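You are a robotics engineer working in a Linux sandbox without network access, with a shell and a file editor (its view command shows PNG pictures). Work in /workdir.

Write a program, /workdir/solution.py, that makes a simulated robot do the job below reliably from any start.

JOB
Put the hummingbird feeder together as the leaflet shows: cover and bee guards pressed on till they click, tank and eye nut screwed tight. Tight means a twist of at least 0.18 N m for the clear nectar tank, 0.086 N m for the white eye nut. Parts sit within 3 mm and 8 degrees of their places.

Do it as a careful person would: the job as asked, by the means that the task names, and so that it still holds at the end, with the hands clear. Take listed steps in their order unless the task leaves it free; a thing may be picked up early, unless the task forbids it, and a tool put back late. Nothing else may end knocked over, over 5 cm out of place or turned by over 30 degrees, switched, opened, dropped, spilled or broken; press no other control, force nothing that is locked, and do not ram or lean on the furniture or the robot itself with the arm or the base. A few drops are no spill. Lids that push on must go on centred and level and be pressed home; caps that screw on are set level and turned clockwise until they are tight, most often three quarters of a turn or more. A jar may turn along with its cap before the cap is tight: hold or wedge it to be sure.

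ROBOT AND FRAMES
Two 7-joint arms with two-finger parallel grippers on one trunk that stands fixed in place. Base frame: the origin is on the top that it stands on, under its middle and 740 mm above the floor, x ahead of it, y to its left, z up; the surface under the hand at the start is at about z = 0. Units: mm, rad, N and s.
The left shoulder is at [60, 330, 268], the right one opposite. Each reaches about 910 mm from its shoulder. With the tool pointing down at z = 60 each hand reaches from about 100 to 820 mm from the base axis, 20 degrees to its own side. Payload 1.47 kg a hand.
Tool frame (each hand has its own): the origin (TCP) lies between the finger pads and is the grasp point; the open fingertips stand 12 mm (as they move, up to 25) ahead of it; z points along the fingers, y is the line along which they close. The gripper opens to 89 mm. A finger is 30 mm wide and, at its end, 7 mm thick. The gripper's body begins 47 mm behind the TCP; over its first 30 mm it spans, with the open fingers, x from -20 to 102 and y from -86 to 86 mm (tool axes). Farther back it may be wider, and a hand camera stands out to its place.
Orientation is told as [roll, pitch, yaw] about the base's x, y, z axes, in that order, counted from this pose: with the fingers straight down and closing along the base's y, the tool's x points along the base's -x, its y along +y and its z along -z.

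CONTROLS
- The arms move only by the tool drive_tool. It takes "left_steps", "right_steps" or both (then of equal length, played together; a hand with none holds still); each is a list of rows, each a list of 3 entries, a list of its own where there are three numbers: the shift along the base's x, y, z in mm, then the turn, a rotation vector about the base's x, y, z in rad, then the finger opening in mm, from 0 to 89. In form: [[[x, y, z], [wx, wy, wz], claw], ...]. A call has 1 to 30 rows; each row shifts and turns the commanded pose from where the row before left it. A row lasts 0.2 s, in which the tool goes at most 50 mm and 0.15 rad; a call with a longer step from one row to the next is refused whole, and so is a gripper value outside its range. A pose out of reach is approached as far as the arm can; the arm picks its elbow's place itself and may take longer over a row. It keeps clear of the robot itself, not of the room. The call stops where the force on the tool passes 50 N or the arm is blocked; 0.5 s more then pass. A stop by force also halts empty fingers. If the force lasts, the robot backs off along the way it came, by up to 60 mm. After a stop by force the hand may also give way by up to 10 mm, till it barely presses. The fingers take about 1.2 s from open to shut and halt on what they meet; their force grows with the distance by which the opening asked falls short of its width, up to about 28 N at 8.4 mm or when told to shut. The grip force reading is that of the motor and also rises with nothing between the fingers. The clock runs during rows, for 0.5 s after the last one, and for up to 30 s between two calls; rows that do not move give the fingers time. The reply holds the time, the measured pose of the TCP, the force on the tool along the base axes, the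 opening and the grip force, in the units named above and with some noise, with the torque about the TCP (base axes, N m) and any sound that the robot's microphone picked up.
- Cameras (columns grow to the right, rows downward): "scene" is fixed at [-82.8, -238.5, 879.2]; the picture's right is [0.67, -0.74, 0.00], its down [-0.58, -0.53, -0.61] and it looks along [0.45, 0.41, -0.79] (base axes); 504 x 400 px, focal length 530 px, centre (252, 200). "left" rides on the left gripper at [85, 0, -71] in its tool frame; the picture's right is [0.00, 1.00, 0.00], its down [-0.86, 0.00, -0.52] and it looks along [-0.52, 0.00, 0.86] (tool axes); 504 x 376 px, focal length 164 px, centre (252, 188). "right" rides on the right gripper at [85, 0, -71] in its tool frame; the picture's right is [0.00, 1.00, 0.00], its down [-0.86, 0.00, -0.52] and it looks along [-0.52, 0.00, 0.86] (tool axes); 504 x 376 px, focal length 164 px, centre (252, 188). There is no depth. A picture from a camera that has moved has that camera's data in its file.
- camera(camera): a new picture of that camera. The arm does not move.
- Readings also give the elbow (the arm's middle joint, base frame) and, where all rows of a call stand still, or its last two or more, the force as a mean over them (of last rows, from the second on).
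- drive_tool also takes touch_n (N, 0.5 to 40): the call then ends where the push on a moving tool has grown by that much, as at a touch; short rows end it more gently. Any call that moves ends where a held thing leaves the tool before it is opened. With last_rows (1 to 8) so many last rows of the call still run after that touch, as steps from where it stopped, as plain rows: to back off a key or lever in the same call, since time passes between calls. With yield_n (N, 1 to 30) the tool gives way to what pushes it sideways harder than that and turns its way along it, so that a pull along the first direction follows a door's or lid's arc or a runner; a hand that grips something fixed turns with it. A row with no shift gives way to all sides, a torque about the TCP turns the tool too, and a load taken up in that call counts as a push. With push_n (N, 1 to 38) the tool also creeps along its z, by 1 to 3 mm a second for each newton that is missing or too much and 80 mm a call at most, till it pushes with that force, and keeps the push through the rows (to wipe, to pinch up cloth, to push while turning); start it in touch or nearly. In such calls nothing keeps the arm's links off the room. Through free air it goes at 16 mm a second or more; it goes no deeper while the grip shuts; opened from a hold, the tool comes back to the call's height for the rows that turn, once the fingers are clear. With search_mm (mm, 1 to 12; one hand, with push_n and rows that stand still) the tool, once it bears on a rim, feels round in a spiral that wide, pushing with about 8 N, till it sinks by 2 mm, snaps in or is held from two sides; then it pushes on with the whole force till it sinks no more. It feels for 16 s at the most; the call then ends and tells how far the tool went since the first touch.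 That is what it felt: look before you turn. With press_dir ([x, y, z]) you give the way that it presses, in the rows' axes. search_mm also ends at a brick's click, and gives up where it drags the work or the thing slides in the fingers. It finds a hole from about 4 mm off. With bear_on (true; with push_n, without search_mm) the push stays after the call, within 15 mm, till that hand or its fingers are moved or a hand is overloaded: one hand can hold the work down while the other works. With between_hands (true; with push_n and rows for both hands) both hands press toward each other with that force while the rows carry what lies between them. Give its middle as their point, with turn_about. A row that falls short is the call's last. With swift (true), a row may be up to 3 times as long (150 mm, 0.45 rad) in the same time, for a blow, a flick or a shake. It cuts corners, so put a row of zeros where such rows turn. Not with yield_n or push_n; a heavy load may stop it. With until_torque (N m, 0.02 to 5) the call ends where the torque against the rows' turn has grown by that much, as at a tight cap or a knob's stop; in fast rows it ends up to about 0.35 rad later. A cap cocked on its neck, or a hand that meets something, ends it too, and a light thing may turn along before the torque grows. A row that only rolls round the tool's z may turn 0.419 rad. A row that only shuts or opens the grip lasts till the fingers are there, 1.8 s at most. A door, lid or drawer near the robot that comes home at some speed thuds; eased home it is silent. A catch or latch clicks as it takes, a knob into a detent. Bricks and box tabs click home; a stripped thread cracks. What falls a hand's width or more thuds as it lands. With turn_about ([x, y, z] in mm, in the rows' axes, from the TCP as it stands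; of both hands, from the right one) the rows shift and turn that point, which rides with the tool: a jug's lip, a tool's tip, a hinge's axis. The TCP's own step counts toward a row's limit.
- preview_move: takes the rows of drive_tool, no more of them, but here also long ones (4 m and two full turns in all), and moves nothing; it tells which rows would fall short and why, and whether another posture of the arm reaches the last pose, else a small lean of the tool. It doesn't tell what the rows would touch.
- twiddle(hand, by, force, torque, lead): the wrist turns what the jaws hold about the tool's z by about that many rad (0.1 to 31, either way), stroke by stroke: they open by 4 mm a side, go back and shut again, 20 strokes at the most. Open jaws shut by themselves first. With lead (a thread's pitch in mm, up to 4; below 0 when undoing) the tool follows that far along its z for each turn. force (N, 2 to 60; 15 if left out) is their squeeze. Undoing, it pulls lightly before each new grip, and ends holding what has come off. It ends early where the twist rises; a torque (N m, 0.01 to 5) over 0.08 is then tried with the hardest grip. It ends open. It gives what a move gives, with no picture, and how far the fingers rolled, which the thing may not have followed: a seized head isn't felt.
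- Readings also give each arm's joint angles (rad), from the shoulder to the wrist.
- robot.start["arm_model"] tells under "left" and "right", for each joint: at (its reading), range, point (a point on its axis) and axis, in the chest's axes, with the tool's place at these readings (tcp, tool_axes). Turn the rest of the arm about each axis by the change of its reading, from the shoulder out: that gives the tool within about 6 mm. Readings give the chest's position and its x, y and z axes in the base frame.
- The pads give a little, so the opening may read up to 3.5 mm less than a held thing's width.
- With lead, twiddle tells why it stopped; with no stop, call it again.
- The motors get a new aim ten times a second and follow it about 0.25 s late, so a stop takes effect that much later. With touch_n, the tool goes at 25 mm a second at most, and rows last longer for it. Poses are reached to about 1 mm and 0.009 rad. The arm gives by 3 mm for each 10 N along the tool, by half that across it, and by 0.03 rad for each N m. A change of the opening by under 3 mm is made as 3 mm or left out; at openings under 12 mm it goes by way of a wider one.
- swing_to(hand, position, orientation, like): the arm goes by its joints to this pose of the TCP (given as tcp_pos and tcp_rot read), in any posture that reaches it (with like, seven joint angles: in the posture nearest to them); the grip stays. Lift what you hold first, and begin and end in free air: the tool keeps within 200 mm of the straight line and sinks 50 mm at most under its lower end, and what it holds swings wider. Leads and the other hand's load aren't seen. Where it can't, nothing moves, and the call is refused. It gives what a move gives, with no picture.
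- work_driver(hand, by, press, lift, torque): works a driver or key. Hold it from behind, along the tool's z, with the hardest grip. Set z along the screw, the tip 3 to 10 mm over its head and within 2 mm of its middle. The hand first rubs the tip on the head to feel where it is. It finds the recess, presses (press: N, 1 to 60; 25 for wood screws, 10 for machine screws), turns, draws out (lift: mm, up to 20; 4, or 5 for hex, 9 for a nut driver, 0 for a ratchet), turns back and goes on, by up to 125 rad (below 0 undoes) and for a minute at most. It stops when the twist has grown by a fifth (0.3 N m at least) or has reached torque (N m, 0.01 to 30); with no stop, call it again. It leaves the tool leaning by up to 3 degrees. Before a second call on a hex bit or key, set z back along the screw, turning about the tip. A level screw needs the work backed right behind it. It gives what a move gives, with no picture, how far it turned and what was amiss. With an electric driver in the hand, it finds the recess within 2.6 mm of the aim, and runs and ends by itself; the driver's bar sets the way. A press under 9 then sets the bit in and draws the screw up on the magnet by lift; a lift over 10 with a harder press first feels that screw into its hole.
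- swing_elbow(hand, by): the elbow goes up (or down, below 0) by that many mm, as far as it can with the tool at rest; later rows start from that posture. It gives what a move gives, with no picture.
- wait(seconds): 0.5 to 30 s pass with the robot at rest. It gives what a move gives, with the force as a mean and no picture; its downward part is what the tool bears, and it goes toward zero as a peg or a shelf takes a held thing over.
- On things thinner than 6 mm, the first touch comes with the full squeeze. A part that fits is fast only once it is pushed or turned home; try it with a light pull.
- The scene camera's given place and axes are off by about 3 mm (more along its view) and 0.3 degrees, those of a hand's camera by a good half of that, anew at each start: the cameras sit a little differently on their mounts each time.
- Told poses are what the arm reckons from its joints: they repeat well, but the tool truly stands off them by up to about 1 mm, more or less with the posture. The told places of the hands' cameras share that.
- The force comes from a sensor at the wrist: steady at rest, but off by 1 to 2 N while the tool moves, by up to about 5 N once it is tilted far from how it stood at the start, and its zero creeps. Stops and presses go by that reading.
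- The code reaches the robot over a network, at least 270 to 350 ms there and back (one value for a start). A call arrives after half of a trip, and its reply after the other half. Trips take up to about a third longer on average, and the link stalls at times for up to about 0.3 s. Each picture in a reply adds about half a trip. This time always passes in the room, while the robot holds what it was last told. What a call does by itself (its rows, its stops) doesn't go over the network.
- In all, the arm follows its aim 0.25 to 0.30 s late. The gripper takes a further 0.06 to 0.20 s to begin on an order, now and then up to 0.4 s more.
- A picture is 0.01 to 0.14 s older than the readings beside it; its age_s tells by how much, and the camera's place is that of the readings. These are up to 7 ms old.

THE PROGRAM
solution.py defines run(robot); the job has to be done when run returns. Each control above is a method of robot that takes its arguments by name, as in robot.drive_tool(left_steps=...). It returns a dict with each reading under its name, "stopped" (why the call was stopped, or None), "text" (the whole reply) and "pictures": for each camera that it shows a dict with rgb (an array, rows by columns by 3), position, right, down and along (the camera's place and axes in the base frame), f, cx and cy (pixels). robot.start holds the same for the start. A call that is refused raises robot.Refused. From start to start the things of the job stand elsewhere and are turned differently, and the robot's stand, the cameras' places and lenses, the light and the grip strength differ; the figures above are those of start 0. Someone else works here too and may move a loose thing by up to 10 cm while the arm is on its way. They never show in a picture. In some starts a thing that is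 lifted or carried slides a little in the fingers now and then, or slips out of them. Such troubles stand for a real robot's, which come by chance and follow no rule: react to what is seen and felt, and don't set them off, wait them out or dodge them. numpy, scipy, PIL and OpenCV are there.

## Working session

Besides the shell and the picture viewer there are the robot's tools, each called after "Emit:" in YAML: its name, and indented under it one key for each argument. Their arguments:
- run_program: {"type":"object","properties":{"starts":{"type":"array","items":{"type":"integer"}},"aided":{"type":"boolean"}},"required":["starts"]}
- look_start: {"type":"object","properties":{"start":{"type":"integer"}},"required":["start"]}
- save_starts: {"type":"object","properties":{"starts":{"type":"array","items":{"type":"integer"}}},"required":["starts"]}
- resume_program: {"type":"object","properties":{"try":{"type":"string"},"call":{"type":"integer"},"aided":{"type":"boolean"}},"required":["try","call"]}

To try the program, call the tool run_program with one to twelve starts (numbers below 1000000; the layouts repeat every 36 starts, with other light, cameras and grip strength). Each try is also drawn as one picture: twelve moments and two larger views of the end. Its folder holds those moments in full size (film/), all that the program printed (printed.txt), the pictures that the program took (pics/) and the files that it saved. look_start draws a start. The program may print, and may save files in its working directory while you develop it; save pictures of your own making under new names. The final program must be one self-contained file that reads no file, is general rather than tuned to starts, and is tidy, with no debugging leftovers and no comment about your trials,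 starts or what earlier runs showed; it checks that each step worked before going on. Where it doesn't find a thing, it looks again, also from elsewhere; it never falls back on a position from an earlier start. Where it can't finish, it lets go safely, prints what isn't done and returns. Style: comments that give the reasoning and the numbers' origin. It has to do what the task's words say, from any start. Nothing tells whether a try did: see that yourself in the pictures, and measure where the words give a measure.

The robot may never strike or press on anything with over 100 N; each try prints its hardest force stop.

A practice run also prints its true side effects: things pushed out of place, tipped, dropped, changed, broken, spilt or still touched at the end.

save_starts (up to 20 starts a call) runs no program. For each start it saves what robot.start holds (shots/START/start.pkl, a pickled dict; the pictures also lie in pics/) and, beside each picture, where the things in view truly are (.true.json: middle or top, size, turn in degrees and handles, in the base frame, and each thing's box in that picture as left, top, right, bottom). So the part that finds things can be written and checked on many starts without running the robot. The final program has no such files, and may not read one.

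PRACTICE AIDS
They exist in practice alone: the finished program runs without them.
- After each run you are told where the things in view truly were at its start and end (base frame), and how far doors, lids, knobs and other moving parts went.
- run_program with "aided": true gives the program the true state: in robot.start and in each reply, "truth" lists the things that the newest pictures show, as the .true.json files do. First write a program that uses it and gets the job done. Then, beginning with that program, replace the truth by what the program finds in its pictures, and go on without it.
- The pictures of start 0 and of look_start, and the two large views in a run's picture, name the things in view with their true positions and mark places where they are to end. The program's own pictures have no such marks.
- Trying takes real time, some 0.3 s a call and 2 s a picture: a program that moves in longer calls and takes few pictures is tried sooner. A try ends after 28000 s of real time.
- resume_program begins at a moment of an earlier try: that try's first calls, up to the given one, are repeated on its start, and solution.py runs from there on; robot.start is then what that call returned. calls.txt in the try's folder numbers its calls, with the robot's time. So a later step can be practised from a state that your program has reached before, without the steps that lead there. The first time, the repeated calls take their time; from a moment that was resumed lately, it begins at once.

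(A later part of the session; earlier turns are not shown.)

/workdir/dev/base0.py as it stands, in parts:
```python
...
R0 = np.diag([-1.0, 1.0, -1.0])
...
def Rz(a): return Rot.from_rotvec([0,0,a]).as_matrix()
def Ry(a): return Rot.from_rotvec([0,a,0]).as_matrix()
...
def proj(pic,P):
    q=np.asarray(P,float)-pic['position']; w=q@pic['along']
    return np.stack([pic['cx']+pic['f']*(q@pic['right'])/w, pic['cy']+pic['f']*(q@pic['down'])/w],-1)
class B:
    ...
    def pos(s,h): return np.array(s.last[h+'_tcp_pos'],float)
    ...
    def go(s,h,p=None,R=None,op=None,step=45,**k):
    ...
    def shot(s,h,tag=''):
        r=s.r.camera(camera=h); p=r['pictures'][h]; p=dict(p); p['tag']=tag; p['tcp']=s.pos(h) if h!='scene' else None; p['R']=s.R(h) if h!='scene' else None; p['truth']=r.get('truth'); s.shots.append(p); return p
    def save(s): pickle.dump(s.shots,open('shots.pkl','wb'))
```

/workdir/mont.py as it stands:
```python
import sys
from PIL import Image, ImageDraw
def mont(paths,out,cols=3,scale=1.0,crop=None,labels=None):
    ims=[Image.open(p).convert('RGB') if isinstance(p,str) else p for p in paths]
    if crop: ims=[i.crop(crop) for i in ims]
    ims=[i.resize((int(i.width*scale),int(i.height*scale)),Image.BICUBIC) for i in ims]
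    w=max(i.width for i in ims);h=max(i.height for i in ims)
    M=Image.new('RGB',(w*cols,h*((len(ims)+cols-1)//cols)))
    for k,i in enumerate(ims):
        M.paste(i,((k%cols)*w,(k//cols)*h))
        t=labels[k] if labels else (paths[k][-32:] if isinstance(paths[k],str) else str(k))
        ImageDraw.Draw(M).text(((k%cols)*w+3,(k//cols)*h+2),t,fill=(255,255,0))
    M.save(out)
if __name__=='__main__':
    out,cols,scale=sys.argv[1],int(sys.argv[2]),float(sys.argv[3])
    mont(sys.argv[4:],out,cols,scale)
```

```bash
cd /workdir; cat > dev/e1.py <<'E'
def run(robot):
    b=B(robot)
    h='left'
    b.go('right',[400,-250,330])
    o=np.array([588,0,0.]); up=np.array([0.5,0,0.866]); n=np.array([-0.866,0,0.5])
    b.go(h,[480,390,260],Ry(-0.9)@R0)
    for s,pit,off in ((270,-0.9,45),(180,-0.8,45),(110,-0.6,35)):
        for y in (400,290,180,70) if s!=180 else (70,180,290,400):
            p=o+up*s+n*off; p[1]=y
            b.go(h,p,Ry(pit)@R0)
            b.shot(h,f'leaf {s} {y}')
    print(b.last['text'])
    b.go(h,[480,200,260],R0)
    b.save()
E
cat dev/base0.py dev/e1.py > solution.py
```

```text
(no output)
```

Emit:
run_program:
  starts: [0]
  aided: true

```text
start 0: the program ran to its end; ended at 32 s after 27 calls; force stops 0; side effects: none; picture: runs/004_start0/film.png
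truly, at the start (base frame, mm): feeder basin middle [456.0, 264.0, 12.0], turned -98.0 degrees; green perch middle [55.0, 174.0, 8.0], turned -32.0 degrees; white feeder flower middle [473.0, 60.0, 6.0], turned 11.0 degrees; green perch middle [206.0, 243.0, 8.0], turned 144.0 degrees; white feeder flower middle [557.0, -33.0, 6.0], turned 31.0 degrees; green perch middle [362.0, 53.0, 8.0], turned -136.0 degrees; white feeder flower middle [427.0, -98.0, 6.0], turned 12.0 degrees; green perch middle [352.0, 195.0, 8.0], turned 27.0 degrees; white feeder flower middle [362.0, -103.0, 6.0], turned -8.0 degrees; red rain hat middle [375.0, 494.0, 15.0], turned -174.0 degrees; green ant moat middle [497.0, 514.0, 11.0], turned 164.0 degrees; feeder cover middle [178.0, 534.0, 16.0], turned 60.0 degrees; yellow bee guard middle [503.0, -26.0, 8.0], turned -118.0 degrees; yellow bee guard middle [423.0, -26.0, 8.0], turned 19.0 degrees; yellow bee guard middle [319.0, -52.0, 8.0], turned 162.0 degrees; yellow bee guard middle [457.0, -160.0, 8.0], turned 108.0 degrees
truly, at the end (base frame, mm): feeder basin middle [456.0, 264.0, 12.0], turned -98.0 degrees; green perch middle [55.0, 174.0, 8.0], turned -32.0 degrees; white feeder flower middle [473.0, 60.0, 6.0], turned 11.0 degrees; green perch middle [206.0, 243.0, 8.0], turned 144.0 degrees; white feeder flower middle [557.0, -33.0, 6.0], turned 31.0 degrees; green perch middle [362.0, 53.0, 8.0], turned -136.0 degrees; white feeder flower middle [427.0, -98.0, 6.0], turned 12.0 degrees; green perch middle [352.0, 195.0, 8.0], turned 27.0 degrees; white feeder flower middle [362.0, -103.0, 6.0], turned -8.0 degrees; red rain hat middle [375.0, 494.0, 15.0], turned -174.0 degrees; green ant moat middle [497.0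, 514.0, 11.0], turned 164.0 degrees; yellow bee guard middle [503.0, -26.0, 8.0], turned -118.0 degrees; yellow bee guard middle [423.0, -26.0, 8.0], turned 19.0 degrees; yellow bee guard middle [319.0, -52.0, 8.0], turned 162.0 degrees; yellow bee guard middle [457.0, -160.0, 8.0], turned 108.0 degrees; clear nectar tank middle [362.0, 643.0, 90.0], turned -97.0 degrees
clock: 29.3
left_tcp_pos: [612.7, 70.1, 112.7]
left_tcp_rot: [0.002, -0.597, -0.002]
left_contact_force: [0.6, 0.0, 0.4]
left_ft_torque: [-0.02, 0.08, -0.01]
left_opening: 89.0
left_finger_force: 0.1
left_joint angles: [1.58, 0.866, -1.121, 2.026, 1.147, 0.356, 2.93]
left_elbow: [105.1, 91.9, 441.0]
right_tcp_pos: [399.8, -249.9, 330.5]
right_tcp_rot: [0.0, 0.002, 0.0]
right_contact_force: [0.0, 0.0, -0.3]
right_ft_torque: [0.02, 0.0, 0.0]
right_opening: 89.0
right_finger_force: 0.1
right_joint angles: [0.265, -0.44, -0.028, 2.169, -0.012, 1.412, -2.899]
right_elbow: [-13.9, -352.1, 556.1]
left joints allow a turn about the tool's z of: [6.283, -0.175]
chest position: [-0.2, -0.1, 268.0]
chest axes: [[1.0, -0.0001, 0.0], [0.0001, 1.0, 0.0], [0.0, 0.0, 1.0]]
```

```bash
cd /workdir; ls runs/004_start0 runs/004_start0/pics; cat runs/004_start0/calls.txt | cut -c1-200 | head -8; python3 - <<'E'
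import sys; sys.path.insert(0,'dev')
from base0 import *
from mont import mont
from PIL import Image
S=pickle.load(open('runs/004_start0/shots.pkl','rb'))
mont([Image.fromarray(s['rgb']).rotate(180) for s in S],'v/a.png',4,1,labels=[s['tag'] for s in S])
print(S[0]['truth'])
E
```

```text
runs/004_start0:
calls.txt
film
film.png
pics
printed.txt
shots.pkl
solution.py

runs/004_start0/pics:
000_left.json
000_left.png
000_right.json
000_right.png
000_scene.json
000_scene.png
005_left.json
005_left.png
007_left.json
007_left.png
009_left.json
009_left.png
012_left.json
012_left.png
014_left.json
014_left.png
017_left.json
017_left.png
019_left.json
019_left.png
021_left.json
021_left.png
024_left.json
024_left.png
026_left.json
026_left.png
028_left.json
028_left.png
031_left.json
031_left.png
1 2.1 s drive_tool
2 4.3 s drive_tool
3 6.1 s drive_tool
4 6.4 s camera
5 8.2 s drive_tool
6 8.5 s camera
7 10.8 s drive_tool
8 11.1 s camera
[{'name': 'feeder basin', 'centre': [456.0, 264.0, 12.0], 'size': [124.0, 124.0, 24.0], 'yaw': -98.0, 'tilt': 0, 'foot_top_z': [0.0, 24.0]}, {'name': 'green perch', 'centre': [55.0, 174.0, 8.0], 'size': [42.0, 40.0, 26.0], 'yaw': -32.0, 'tilt': 21, 'foot_top_z': [-12.0, 27.0]}, {'name': 'white feeder flower', 'centre': [473.0, 60.0, 6.0], 'size': [32.0, 33.0, 11.0], 'yaw': 11.0, 'tilt': 0, 'foot_top_z': [0.0, 11.0]}, {'name': 'green perch', 'centre': [206.0, 243.0, 8.0], 'size': [42.0, 40.0, 26.0], 'yaw': 144.0, 'tilt': 21, 'foot_top_z': [-12.0, 27.0]}, {'name': 'white feeder flower', 'centre': [557.0, -33.0, 6.0], 'size': [32.0, 33.0, 11.0], 'yaw': 31.0, 'tilt': 0, 'foot_top_z': [0.0, 11.0]}, {'name': 'green perch', 'centre': [362.0, 53.0, 8.0], 'size': [42.0, 40.0, 26.0], 'yaw': -136.0, 'tilt': 21, 'foot_top_z': [-12.0, 27.0]}, {'name': 'white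 feeder flower', 'centre': [427.0, -98.0, 6.0], 'size': [32.0, 33.0, 11.0], 'yaw': 12.0, 'tilt': 0, 'foot_top_z': [0.0, 11.0]}, {'name': 'green perch', 'centre': [352.0, 195.0, 8.0], 'size': [42.0, 40.0, 26.0], 'yaw': 27.0, 'tilt': 21, 'foot_top_z': [-12.0, 27.0]}, {'name': 'white feeder flower', 'centre': [362.0, -103.0, 6.0], 'size': [32.0, 33.0, 11.0], 'yaw': -8.0, 'tilt': 0, 'foot_top_z': [0.0, 11.0]}, {'name': 'red rain hat', 'centre': [375.0, 494.0, 15.0], 'size': [124.0, 124.0, 30.0], 'yaw': -174.0, 'tilt': 0, 'foot_top_z': [0.0, 30.0]}, {'name': 'green ant moat', 'centre': [497.0, 514.0, 11.0], 'size': [46.0, 44.0, 22.0], 'yaw': 164.0, 'tilt': 0, 'foot_top_z': [0.0, 22.0]}, {'name': 'yellow bee guard', 'centre': [503.0, -26.0, 8.0], 'size': [16.0, 16.0, 16.0], 'yaw': -118.0, 'tilt': 0, 'foot_top_z': [0.0, 16.0]}, {'name': 'yellow bee guard', 'centre': [423.0, -26.0, 8.0], 'size': [16.0, 16.0, 16.0], 'yaw': 19.0, 'tilt': 0, 'foot_top_z': [0.0, 16.0]}, {'name': 'yellow bee guard', 'centre': [319.0, -52.0, 8.0], 'size': [16.0, 16.0, 16.0], 'yaw': 162.0, 'tilt': 0, 'foot_top_z': [0.0, 16.0]}, {'name': 'yellow bee guard', 'centre': [457.0, -160.0, 8.0], 'size': [16.0, 16.0, 16.0], 'yaw': 108.0, 'tilt': 0, 'foot_top_z': [0.0, 16.0]}, {'name': 'clear nectar tank', 'centre': [362.0, 643.0, 90.0], 'size': [54.0, 54.0, 169.0], 'yaw': -97.0, 'tilt': 0, 'foot_top_z': [5.0, 174.0]}]
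```

View /workdir/v/a.png

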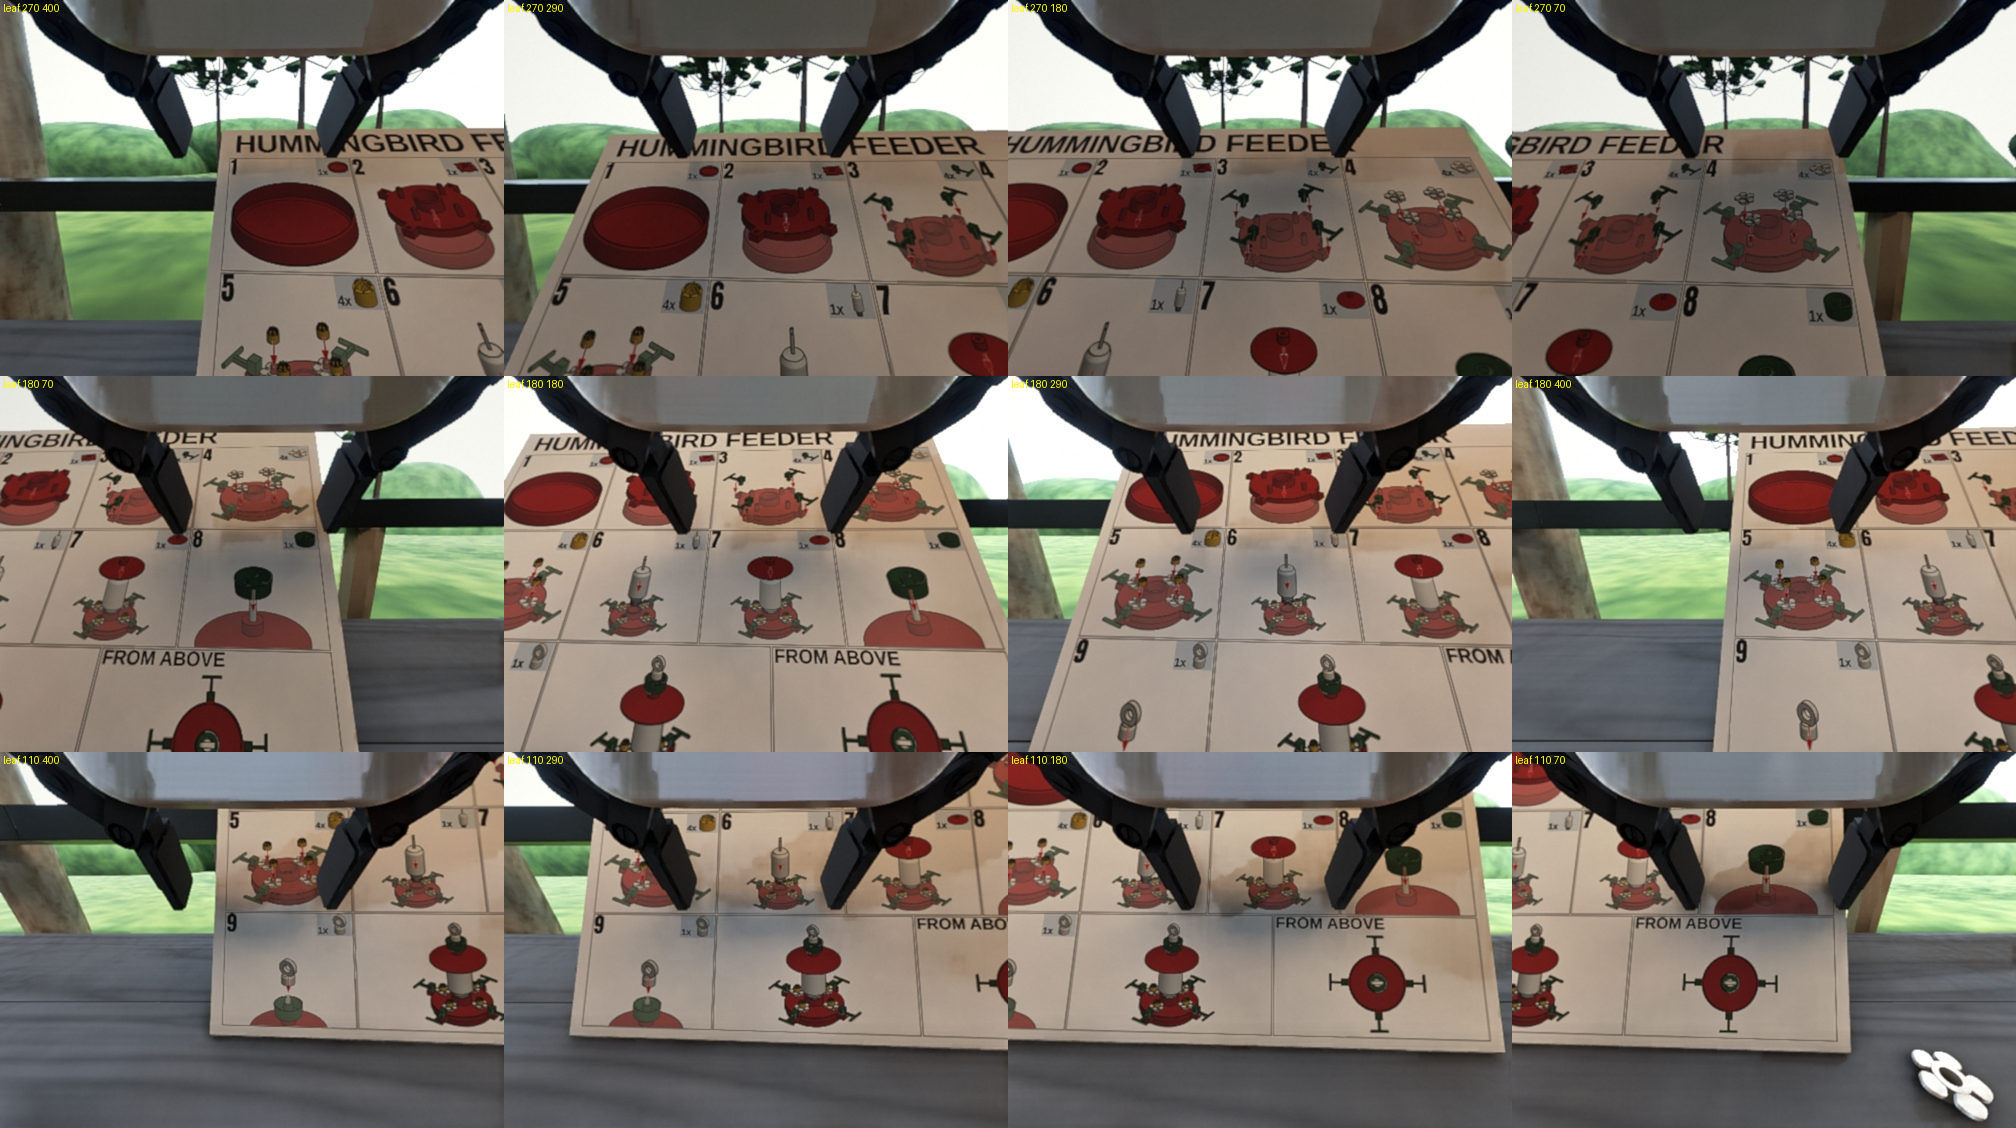

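View /workdir/runs/004_start0/film.png

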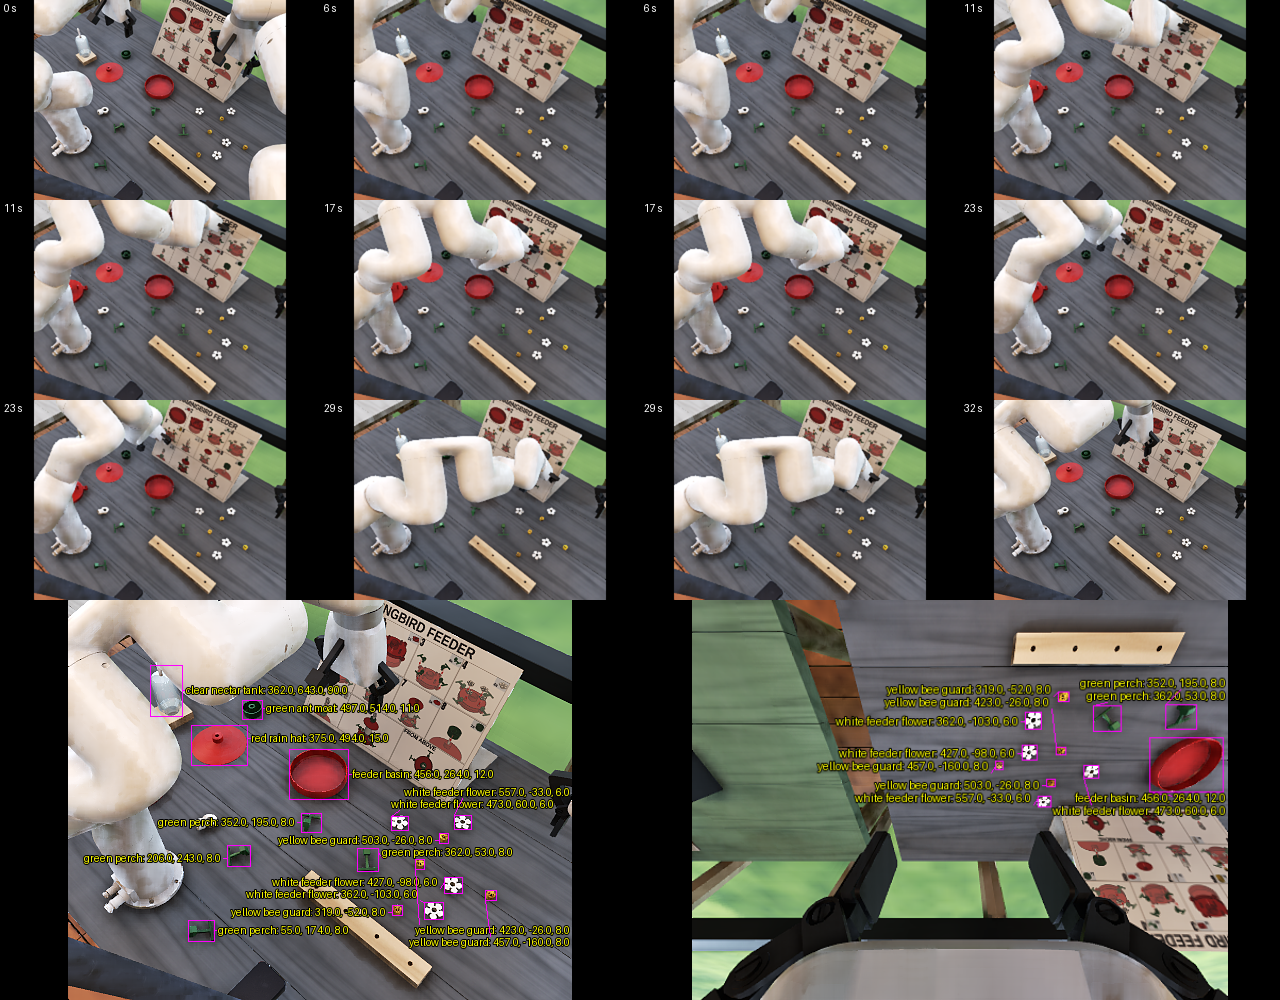

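```bash
cd /workdir; python3 - <<'E'
import sys; sys.path.insert(0,'dev')
from base0 import *
from mont import mont
from PIL import Image
S=pickle.load(open('runs/004_start0/shots.pkl','rb'))
def c(i,x,y,w=150,h=130):
    im=S[i]['rgb'][::-1,::-1].astype(float)
    im=im[y:y+h,x:x+w]; im=(np.clip(im/np.percentile(im,99),0,1)**0.7*255).astype(np.uint8)
    return Image.fromarray(im).resize((w*4,h*4),Image.LANCZOS)
mont([c(1,205,155),c(2,200,155),c(3,185,155),c(7,210,150),c(6,205,150),c(5,195,150)],'v/a.png',3,1)
mont([c(4,185,150),c(8,215,160),c(10,95,160),c(11,135,160),c(0,290,246),c(3,250,246)],'v/b.png',3,1)
E
```

```text
(no output)
```

View /workdir/v/a.png

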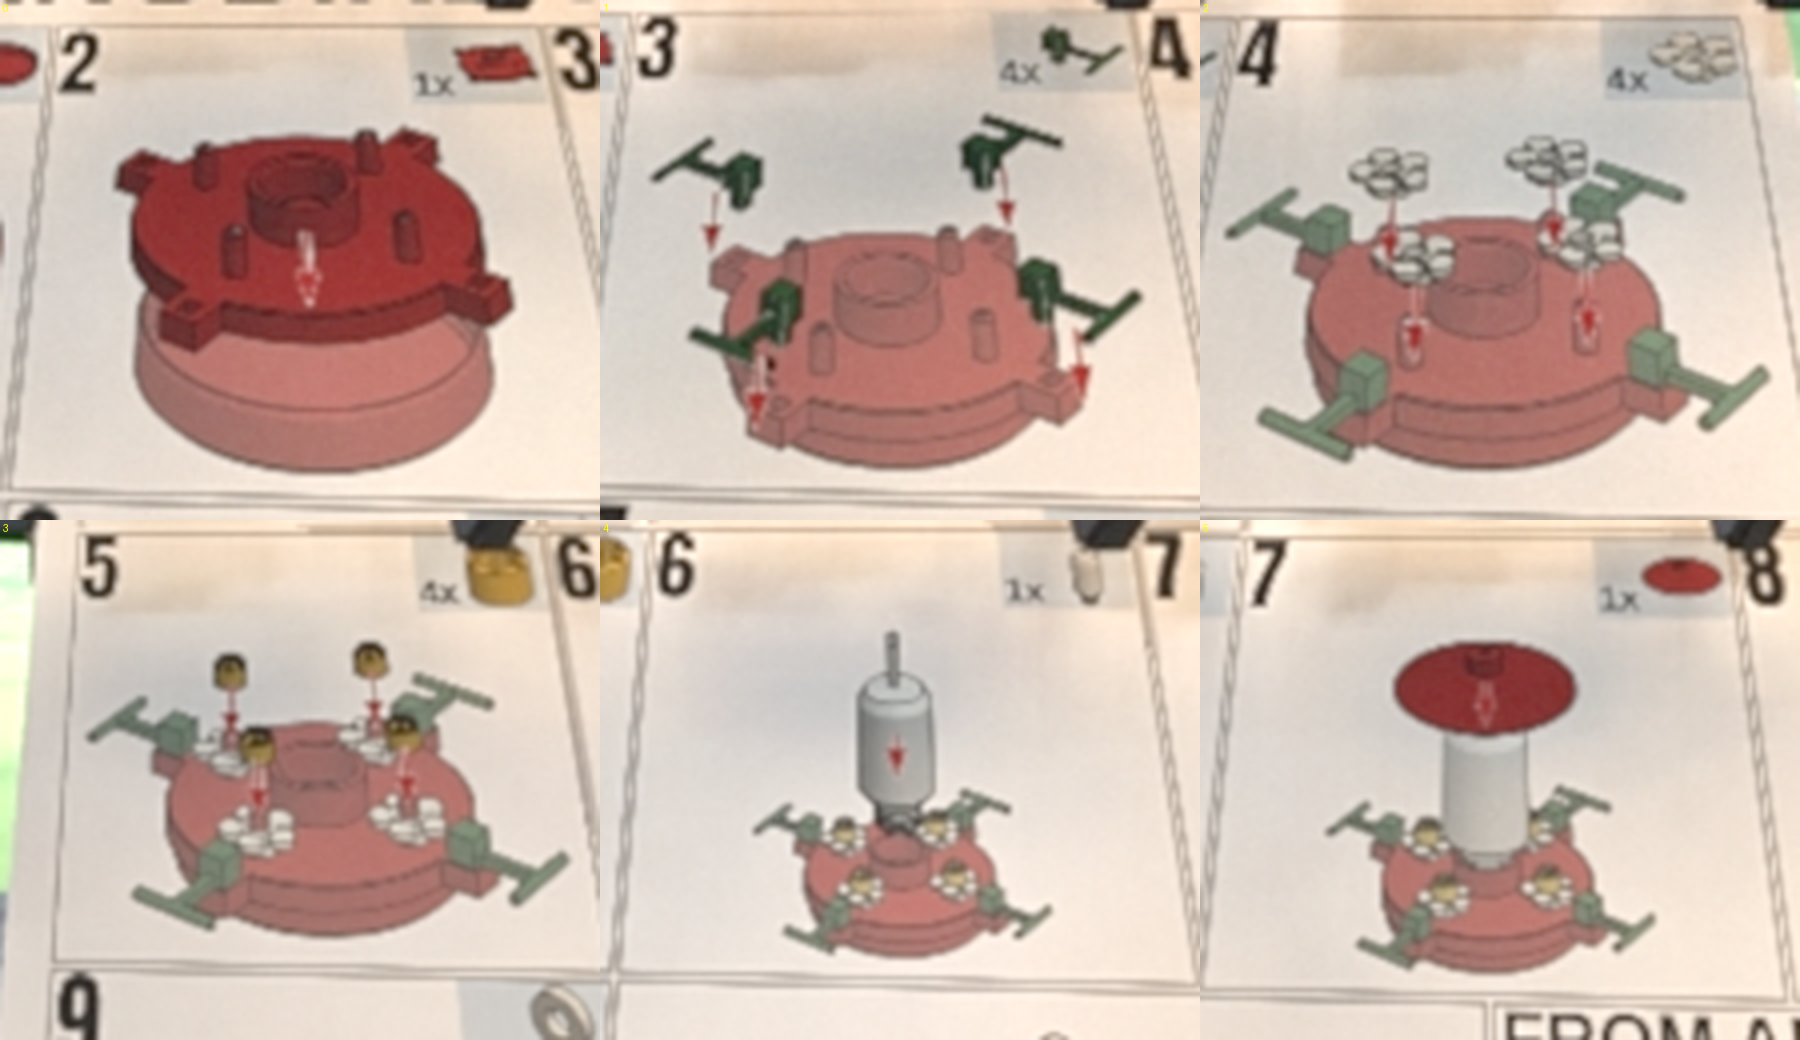

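View /workdir/v/b.png

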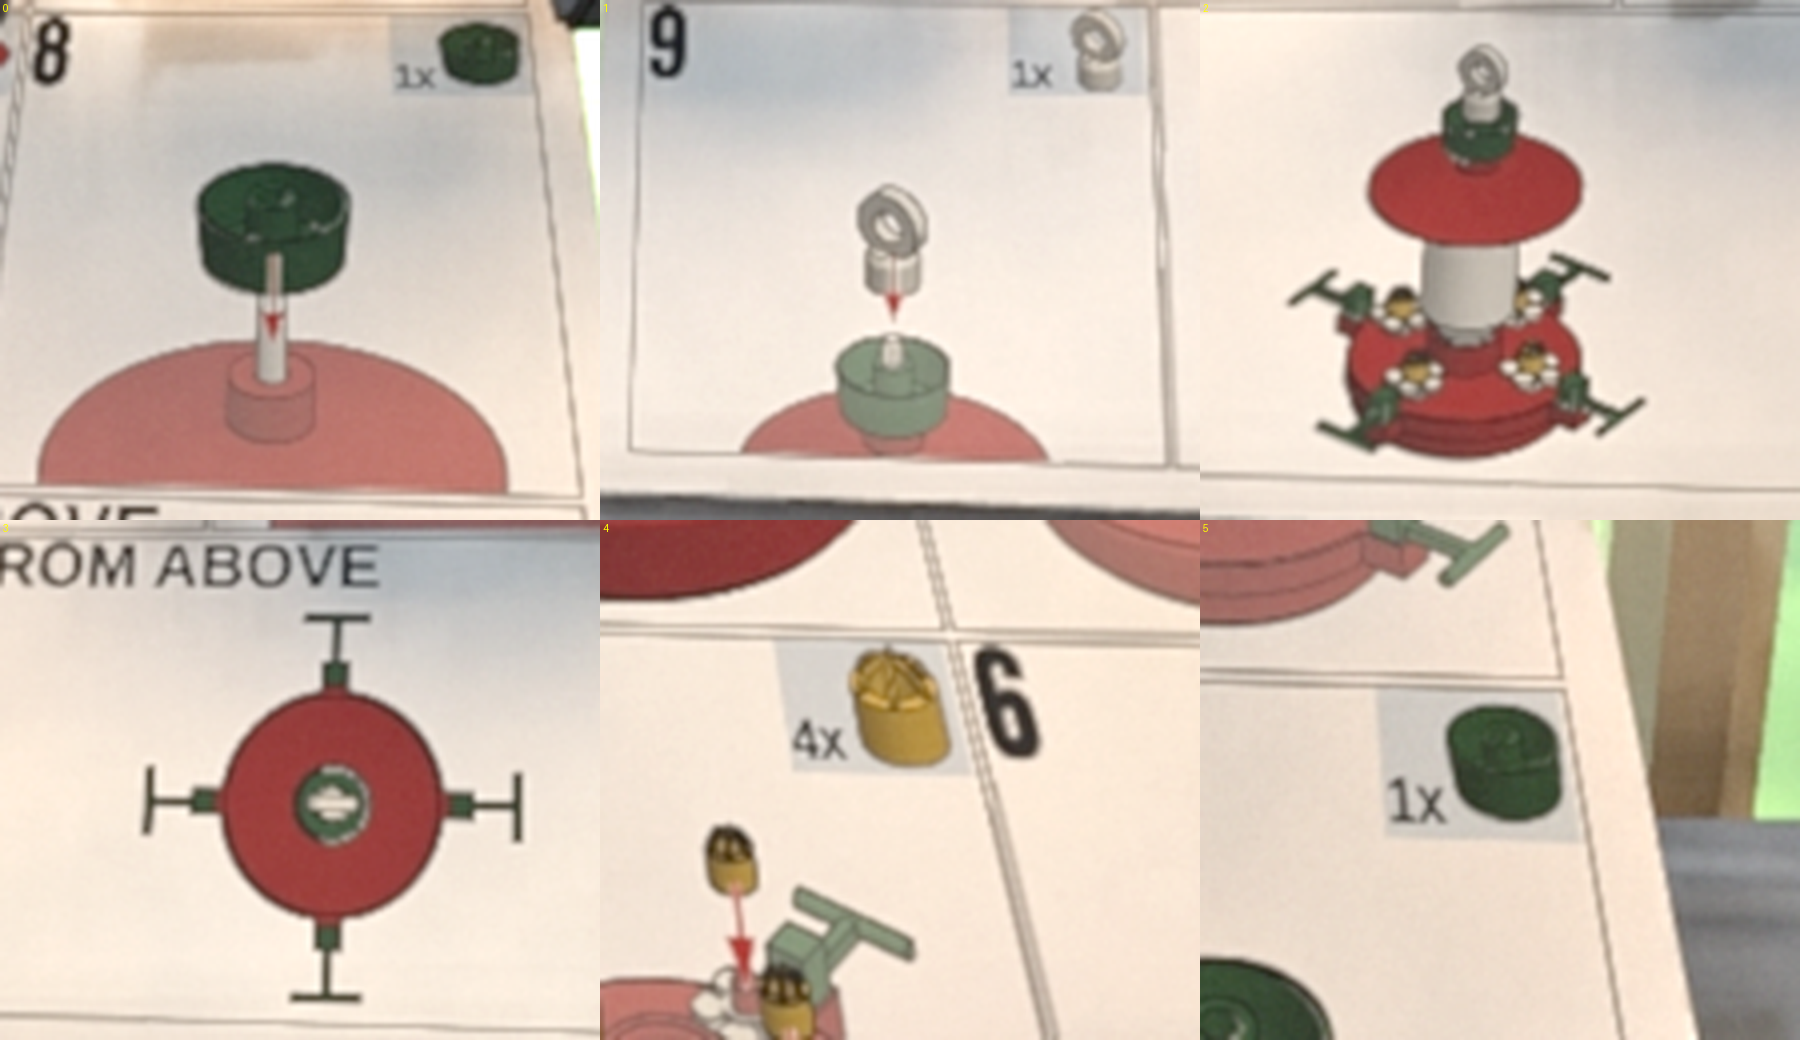

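```bash
cd /workdir; python3 - <<'E'
import json,collections
c=collections.Counter()
for s in range(36):
    seen={}
    for cam in ('scene','left','right'):
        for t in json.load(open(f'shots/{s}/pics/000_{cam}.true.json'))['things']:
            seen[(t['name'],tuple(t['centre']))]=t
    for t in seen.values():
        c[(t['name'],tuple(t['size']),t['tilt'],t['centre'][2])]+=1
        if t['name']=='green perch' and abs(t['tilt']-21)>2 or (t['tilt']>2 and t['name'].split()[-1] not in('perch','tank','nut')): print(s,t)
for k in sorted(c): print(k,c[k])
E
cat > dev/e2.py <<'E'
def view(b,h,T,d,el,az,alpha=15,tag=''):
    el,az,alpha=np.radians([el,az,alpha])
    C=np.array(T,float)+d*np.array([np.cos(el)*np.cos(az),np.cos(el)*np.sin(az),np.sin(el)])
    th=np.pi/2-el-alpha
    R=Rz(az-np.pi)@Ry(-th)@R0
    p=C-R@np.array([85,0,-71.])
    hi=b.pos(h); 
    if hi[2]<p[2]: hi[2]=p[2]; b.go(h,hi)
    b.go(h,p,R); b.shot(h,tag+f' el{np.degrees(el):.0f} az{np.degrees(az):.0f}')
    e=np.linalg.norm(b.pos(h)-p)
    if e>3: print('short',tag,e)
def up(b,h,z=200):
    p=b.pos(h); p[2]=z; b.go(h,p); b.go(h,p,R0)
def tour(b,h,T,tag,views,z=200):
    b.go(h,[T[0],T[1],z],R0)
    for v in views: view(b,h,T,*v,tag=tag)
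    up(b,h,z)
def run(robot):
    b=B(robot)
    b.go('left',[380,380,300])
    std=[(100,90,180,0),(85,60,180,10),(85,35,180,0),(85,35,135,0),(85,60,135,10),(85,60,225,10),(85,35,225,0)]
    tour(b,'right',[362,53,10],'perch',std+[(85,35,270,0)])
    tour(b,'right',[427,-98,6],'flower',std[:4])
    tour(b,'right',[319,-52,8],'guard',[(95,90,180,0),(75,60,180,0),(80,40,135,0)])
    b.go('right',[350,-300,300])
    tour(b,'left',[456,264,12],'basin',[(130,90,180,0),(130,55,180,10),(130,25,180,10)])
    tour(b,'left',[375,494,15],'hat',[(120,90,180,0),(120,55,210,10),(120,25,230,10)],260)
    tour(b,'left',[497,514,11],'moat',[(110,90,220,0),(90,60,240,10),(90,30,250,10)],260)
    b.go('left',[300,530,280],R0)
    for v in [(130,90,180,0),(130,90,120,0),(120,60,100,10),(130,40,100,0),(130,25,100,0)]: view(b,'left',[178,534,20],*v,tag='cover')
    up(b,'left',280)
    b.save()
E
cat dev/base0.py dev/e2.py > solution.py
```

```text
2 {'name': 'green perch', 'centre': [288.0, -106.0, 12.0], 'size': [42.0, 40.0, 26.0], 'yaw': -130.0, 'tilt': 69, 'foot_top_z': [-16.0, 41.0]}
6 {'name': 'white feeder flower', 'centre': [195.0, -82.0, 6.0], 'size': [32.0, 33.0, 11.0], 'yaw': -70.0, 'tilt': 4, 'foot_top_z': [-1.0, 13.0]}
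9 {'name': 'green perch', 'centre': [313.0, -274.0, 13.0], 'size': [42.0, 40.0, 26.0], 'yaw': -111.0, 'tilt': 90, 'foot_top_z': [-13.0, 39.0], 'box': [221, 85, 245, 103]}
10 {'name': 'green perch', 'centre': [405.0, 40.0, 13.0], 'size': [42.0, 40.0, 26.0], 'yaw': 13.0, 'tilt': 90, 'foot_top_z': [-13.0, 39.0], 'box': [378, 137, 393, 156]}
17 {'name': 'green perch', 'centre': [229.0, -540.0, 10.0], 'size': [42.0, 40.0, 26.0], 'yaw': 58.0, 'tilt': 163, 'foot_top_z': [-9.0, 29.0], 'box': [170, 5, 204, 46]}
18 {'name': 'green perch', 'centre': [153.0, -82.0, 20.0], 'size': [42.0, 40.0, 26.0], 'yaw': 10.0, 'tilt': 90, 'foot_top_z': [-9.0, 49.0]}
27 {'name': 'green perch', 'centre': [204.0, -157.0, 13.0], 'size': [42.0, 40.0, 26.0], 'yaw': 79.0, 'tilt': 90, 'foot_top_z': [-13.0, 39.0], 'box': [221, 21, 248, 43]}
31 {'name': 'green perch', 'centre': [184.0, -233.0, 13.0], 'size': [42.0, 40.0, 26.0], 'yaw': 72.0, 'tilt': 90, 'foot_top_z': [-13.0, 39.0]}
('clear nectar tank', (54.0, 54.0, 169.0), 90, 27.0) 11
('feeder basin', (124.0, 124.0, 24.0), 0, 12.0) 36
('feeder cover', (166.0, 166.0, 31.0), 0, 16.0) 36
('green ant moat', (46.0, 44.0, 22.0), 0, 11.0) 33
('green perch', (42.0, 40.0, 26.0), 20, 8.0) 1
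('green perch', (42.0, 40.0, 26.0), 21, 8.0) 134
('green perch', (42.0, 40.0, 26.0), 69, 12.0) 1
('green perch', (42.0, 40.0, 26.0), 90, 13.0) 4
('green perch', (42.0, 40.0, 26.0), 90, 20.0) 1
('green perch', (42.0, 40.0, 26.0), 163, 10.0) 1
('red rain hat', (124.0, 124.0, 30.0), 0, 15.0) 36
('white eye nut', (29.0, 22.0, 42.0), 103, 9.0) 2
('white feeder flower', (32.0, 33.0, 11.0), 0, 6.0) 140
('white feeder flower', (32.0, 33.0, 11.0), 4, 6.0) 1
('yellow bee guard', (16.0, 16.0, 16.0), 0, 8.0) 139
```

Emit:
run_program:
  starts: [0]
  aided: true

```text
start 0: the program ran to its end; ended at 140 s after 97 calls; force stops 0; side effects: none; picture: runs/005_start0/film.png
truly, at the start (base frame, mm): feeder basin middle [456.0, 264.0, 12.0], turned -98.0 degrees; green perch middle [55.0, 174.0, 8.0], turned -32.0 degrees; white feeder flower middle [473.0, 60.0, 6.0], turned 11.0 degrees; green perch middle [206.0, 243.0, 8.0], turned 144.0 degrees; white feeder flower middle [557.0, -33.0, 6.0], turned 31.0 degrees; green perch middle [362.0, 53.0, 8.0], turned -136.0 degrees; white feeder flower middle [427.0, -98.0, 6.0], turned 12.0 degrees; green perch middle [352.0, 195.0, 8.0], turned 27.0 degrees; white feeder flower middle [362.0, -103.0, 6.0], turned -8.0 degrees; red rain hat middle [375.0, 494.0, 15.0], turned -174.0 degrees; green ant moat middle [497.0, 514.0, 11.0], turned 164.0 degrees; feeder cover middle [178.0, 534.0, 16.0], turned 60.0 degrees; yellow bee guard middle [503.0, -26.0, 8.0], turned -118.0 degrees; yellow bee guard middle [423.0, -26.0, 8.0], turned 19.0 degrees; yellow bee guard middle [319.0, -52.0, 8.0], turned 162.0 degrees; yellow bee guard middle [457.0, -160.0, 8.0], turned 108.0 degrees
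truly, at the end (base frame, mm): feeder basin middle [456.0, 264.0, 12.0], turned -98.0 degrees; green perch middle [55.0, 174.0, 8.0], turned -32.0 degrees; white feeder flower middle [473.0, 60.0, 6.0], turned 11.0 degrees; green perch middle [206.0, 243.0, 8.0], turned 144.0 degrees; white feeder flower middle [557.0, -33.0, 6.0], turned 31.0 degrees; green perch middle [362.0, 53.0, 8.0], turned -136.0 degrees; white feeder flower middle [427.0, -98.0, 6.0], turned 12.0 degrees; green perch middle [352.0, 195.0, 8.0], turned 27.0 degrees; white feeder flower middle [362.0, -103.0, 6.0], turned -8.0 degrees; red rain hat middle [375.0, 494.0, 15.0], turned -174.0 degrees; green ant moat middle [497.0, 514.0, 11.0], turned 164.0 degrees; feeder cover middle [178.0, 534.0, 16.0], turned 60.0 degrees; yellow bee guard middle [503.0, -26.0, 8.0], turned -118.0 degrees; yellow bee guard middle [423.0, -26.0, 8.0], turned 19.0 degrees; yellow bee guard middle [319.0, -52.0, 8.0], turned 162.0 degrees; yellow bee guard middle [457.0, -160.0, 8.0], turned 108.0 degrees
```

```bash
ls /workdir/runs
```

```text
002_start1
004_start0
005_start0
```

```bash
cd /workdir; cat > dev/crops.py <<'E'
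import sys; sys.path.insert(0,'/workdir/dev'); sys.path.insert(0,'/workdir')
from base0 import *
from mont import mont
from PIL import Image
def virt(pic,T,half,n=400,gam=0.7):
    """virtual pinhole view centred on T, up = world z"""
    C=np.array(pic['position']); a=np.array(T,float)-C; d=np.linalg.norm(a); a/=d
    r=np.cross(a,[0,0,1.]) if abs(a[2])<0.98 else -np.array(pic['right'])
    r=r-a*(r@a); r/=np.linalg.norm(r); dn=np.cross(a,r)
    g=(np.arange(n)-(n-1)/2)/(n/2)*half
    P=np.array(T,float)+g[None,:,None]*r+g[:,None,None]*dn
    uv=proj(pic,P).astype(np.float32)
    im=cv2.remap(pic['rgb'],uv[...,0]-0.5,uv[...,1]-0.5,cv2.INTER_CUBIC).astype(float)
    im=(np.clip(im/max(np.percentile(im,99.5),60),0,1)**gam*255).astype(np.uint8)
    return Image.fromarray(im)
E
python3 - <<'E'
import sys; sys.path.insert(0,'dev')
from crops import *
S=pickle.load(open('runs/005_start0/shots.pkl','rb'))
T={'perch':([362,53,10],36),'flower':([427,-98,6],24),'guard':([319,-52,8],15),'basin':([456,264,12],80),'hat':([375,494,15],80),'moat':([497,514,11],35),'cover':([178,534,16],100)}
def m(names,out,cols,n=400):
    L=[s for s in S if s['tag'].split()[0] in names]
    mont([virt(s,*T[s['tag'].split()[0]],n=n) for s in L],out,cols,labels=[s['tag'] for s in L])
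m(['perch'],'v/a.png',4)
m(['flower','guard','moat'],'v/b.png',5,330)
m(['basin','hat','cover'],'v/c.png',4,480)
E
```

```text
(no output)
```

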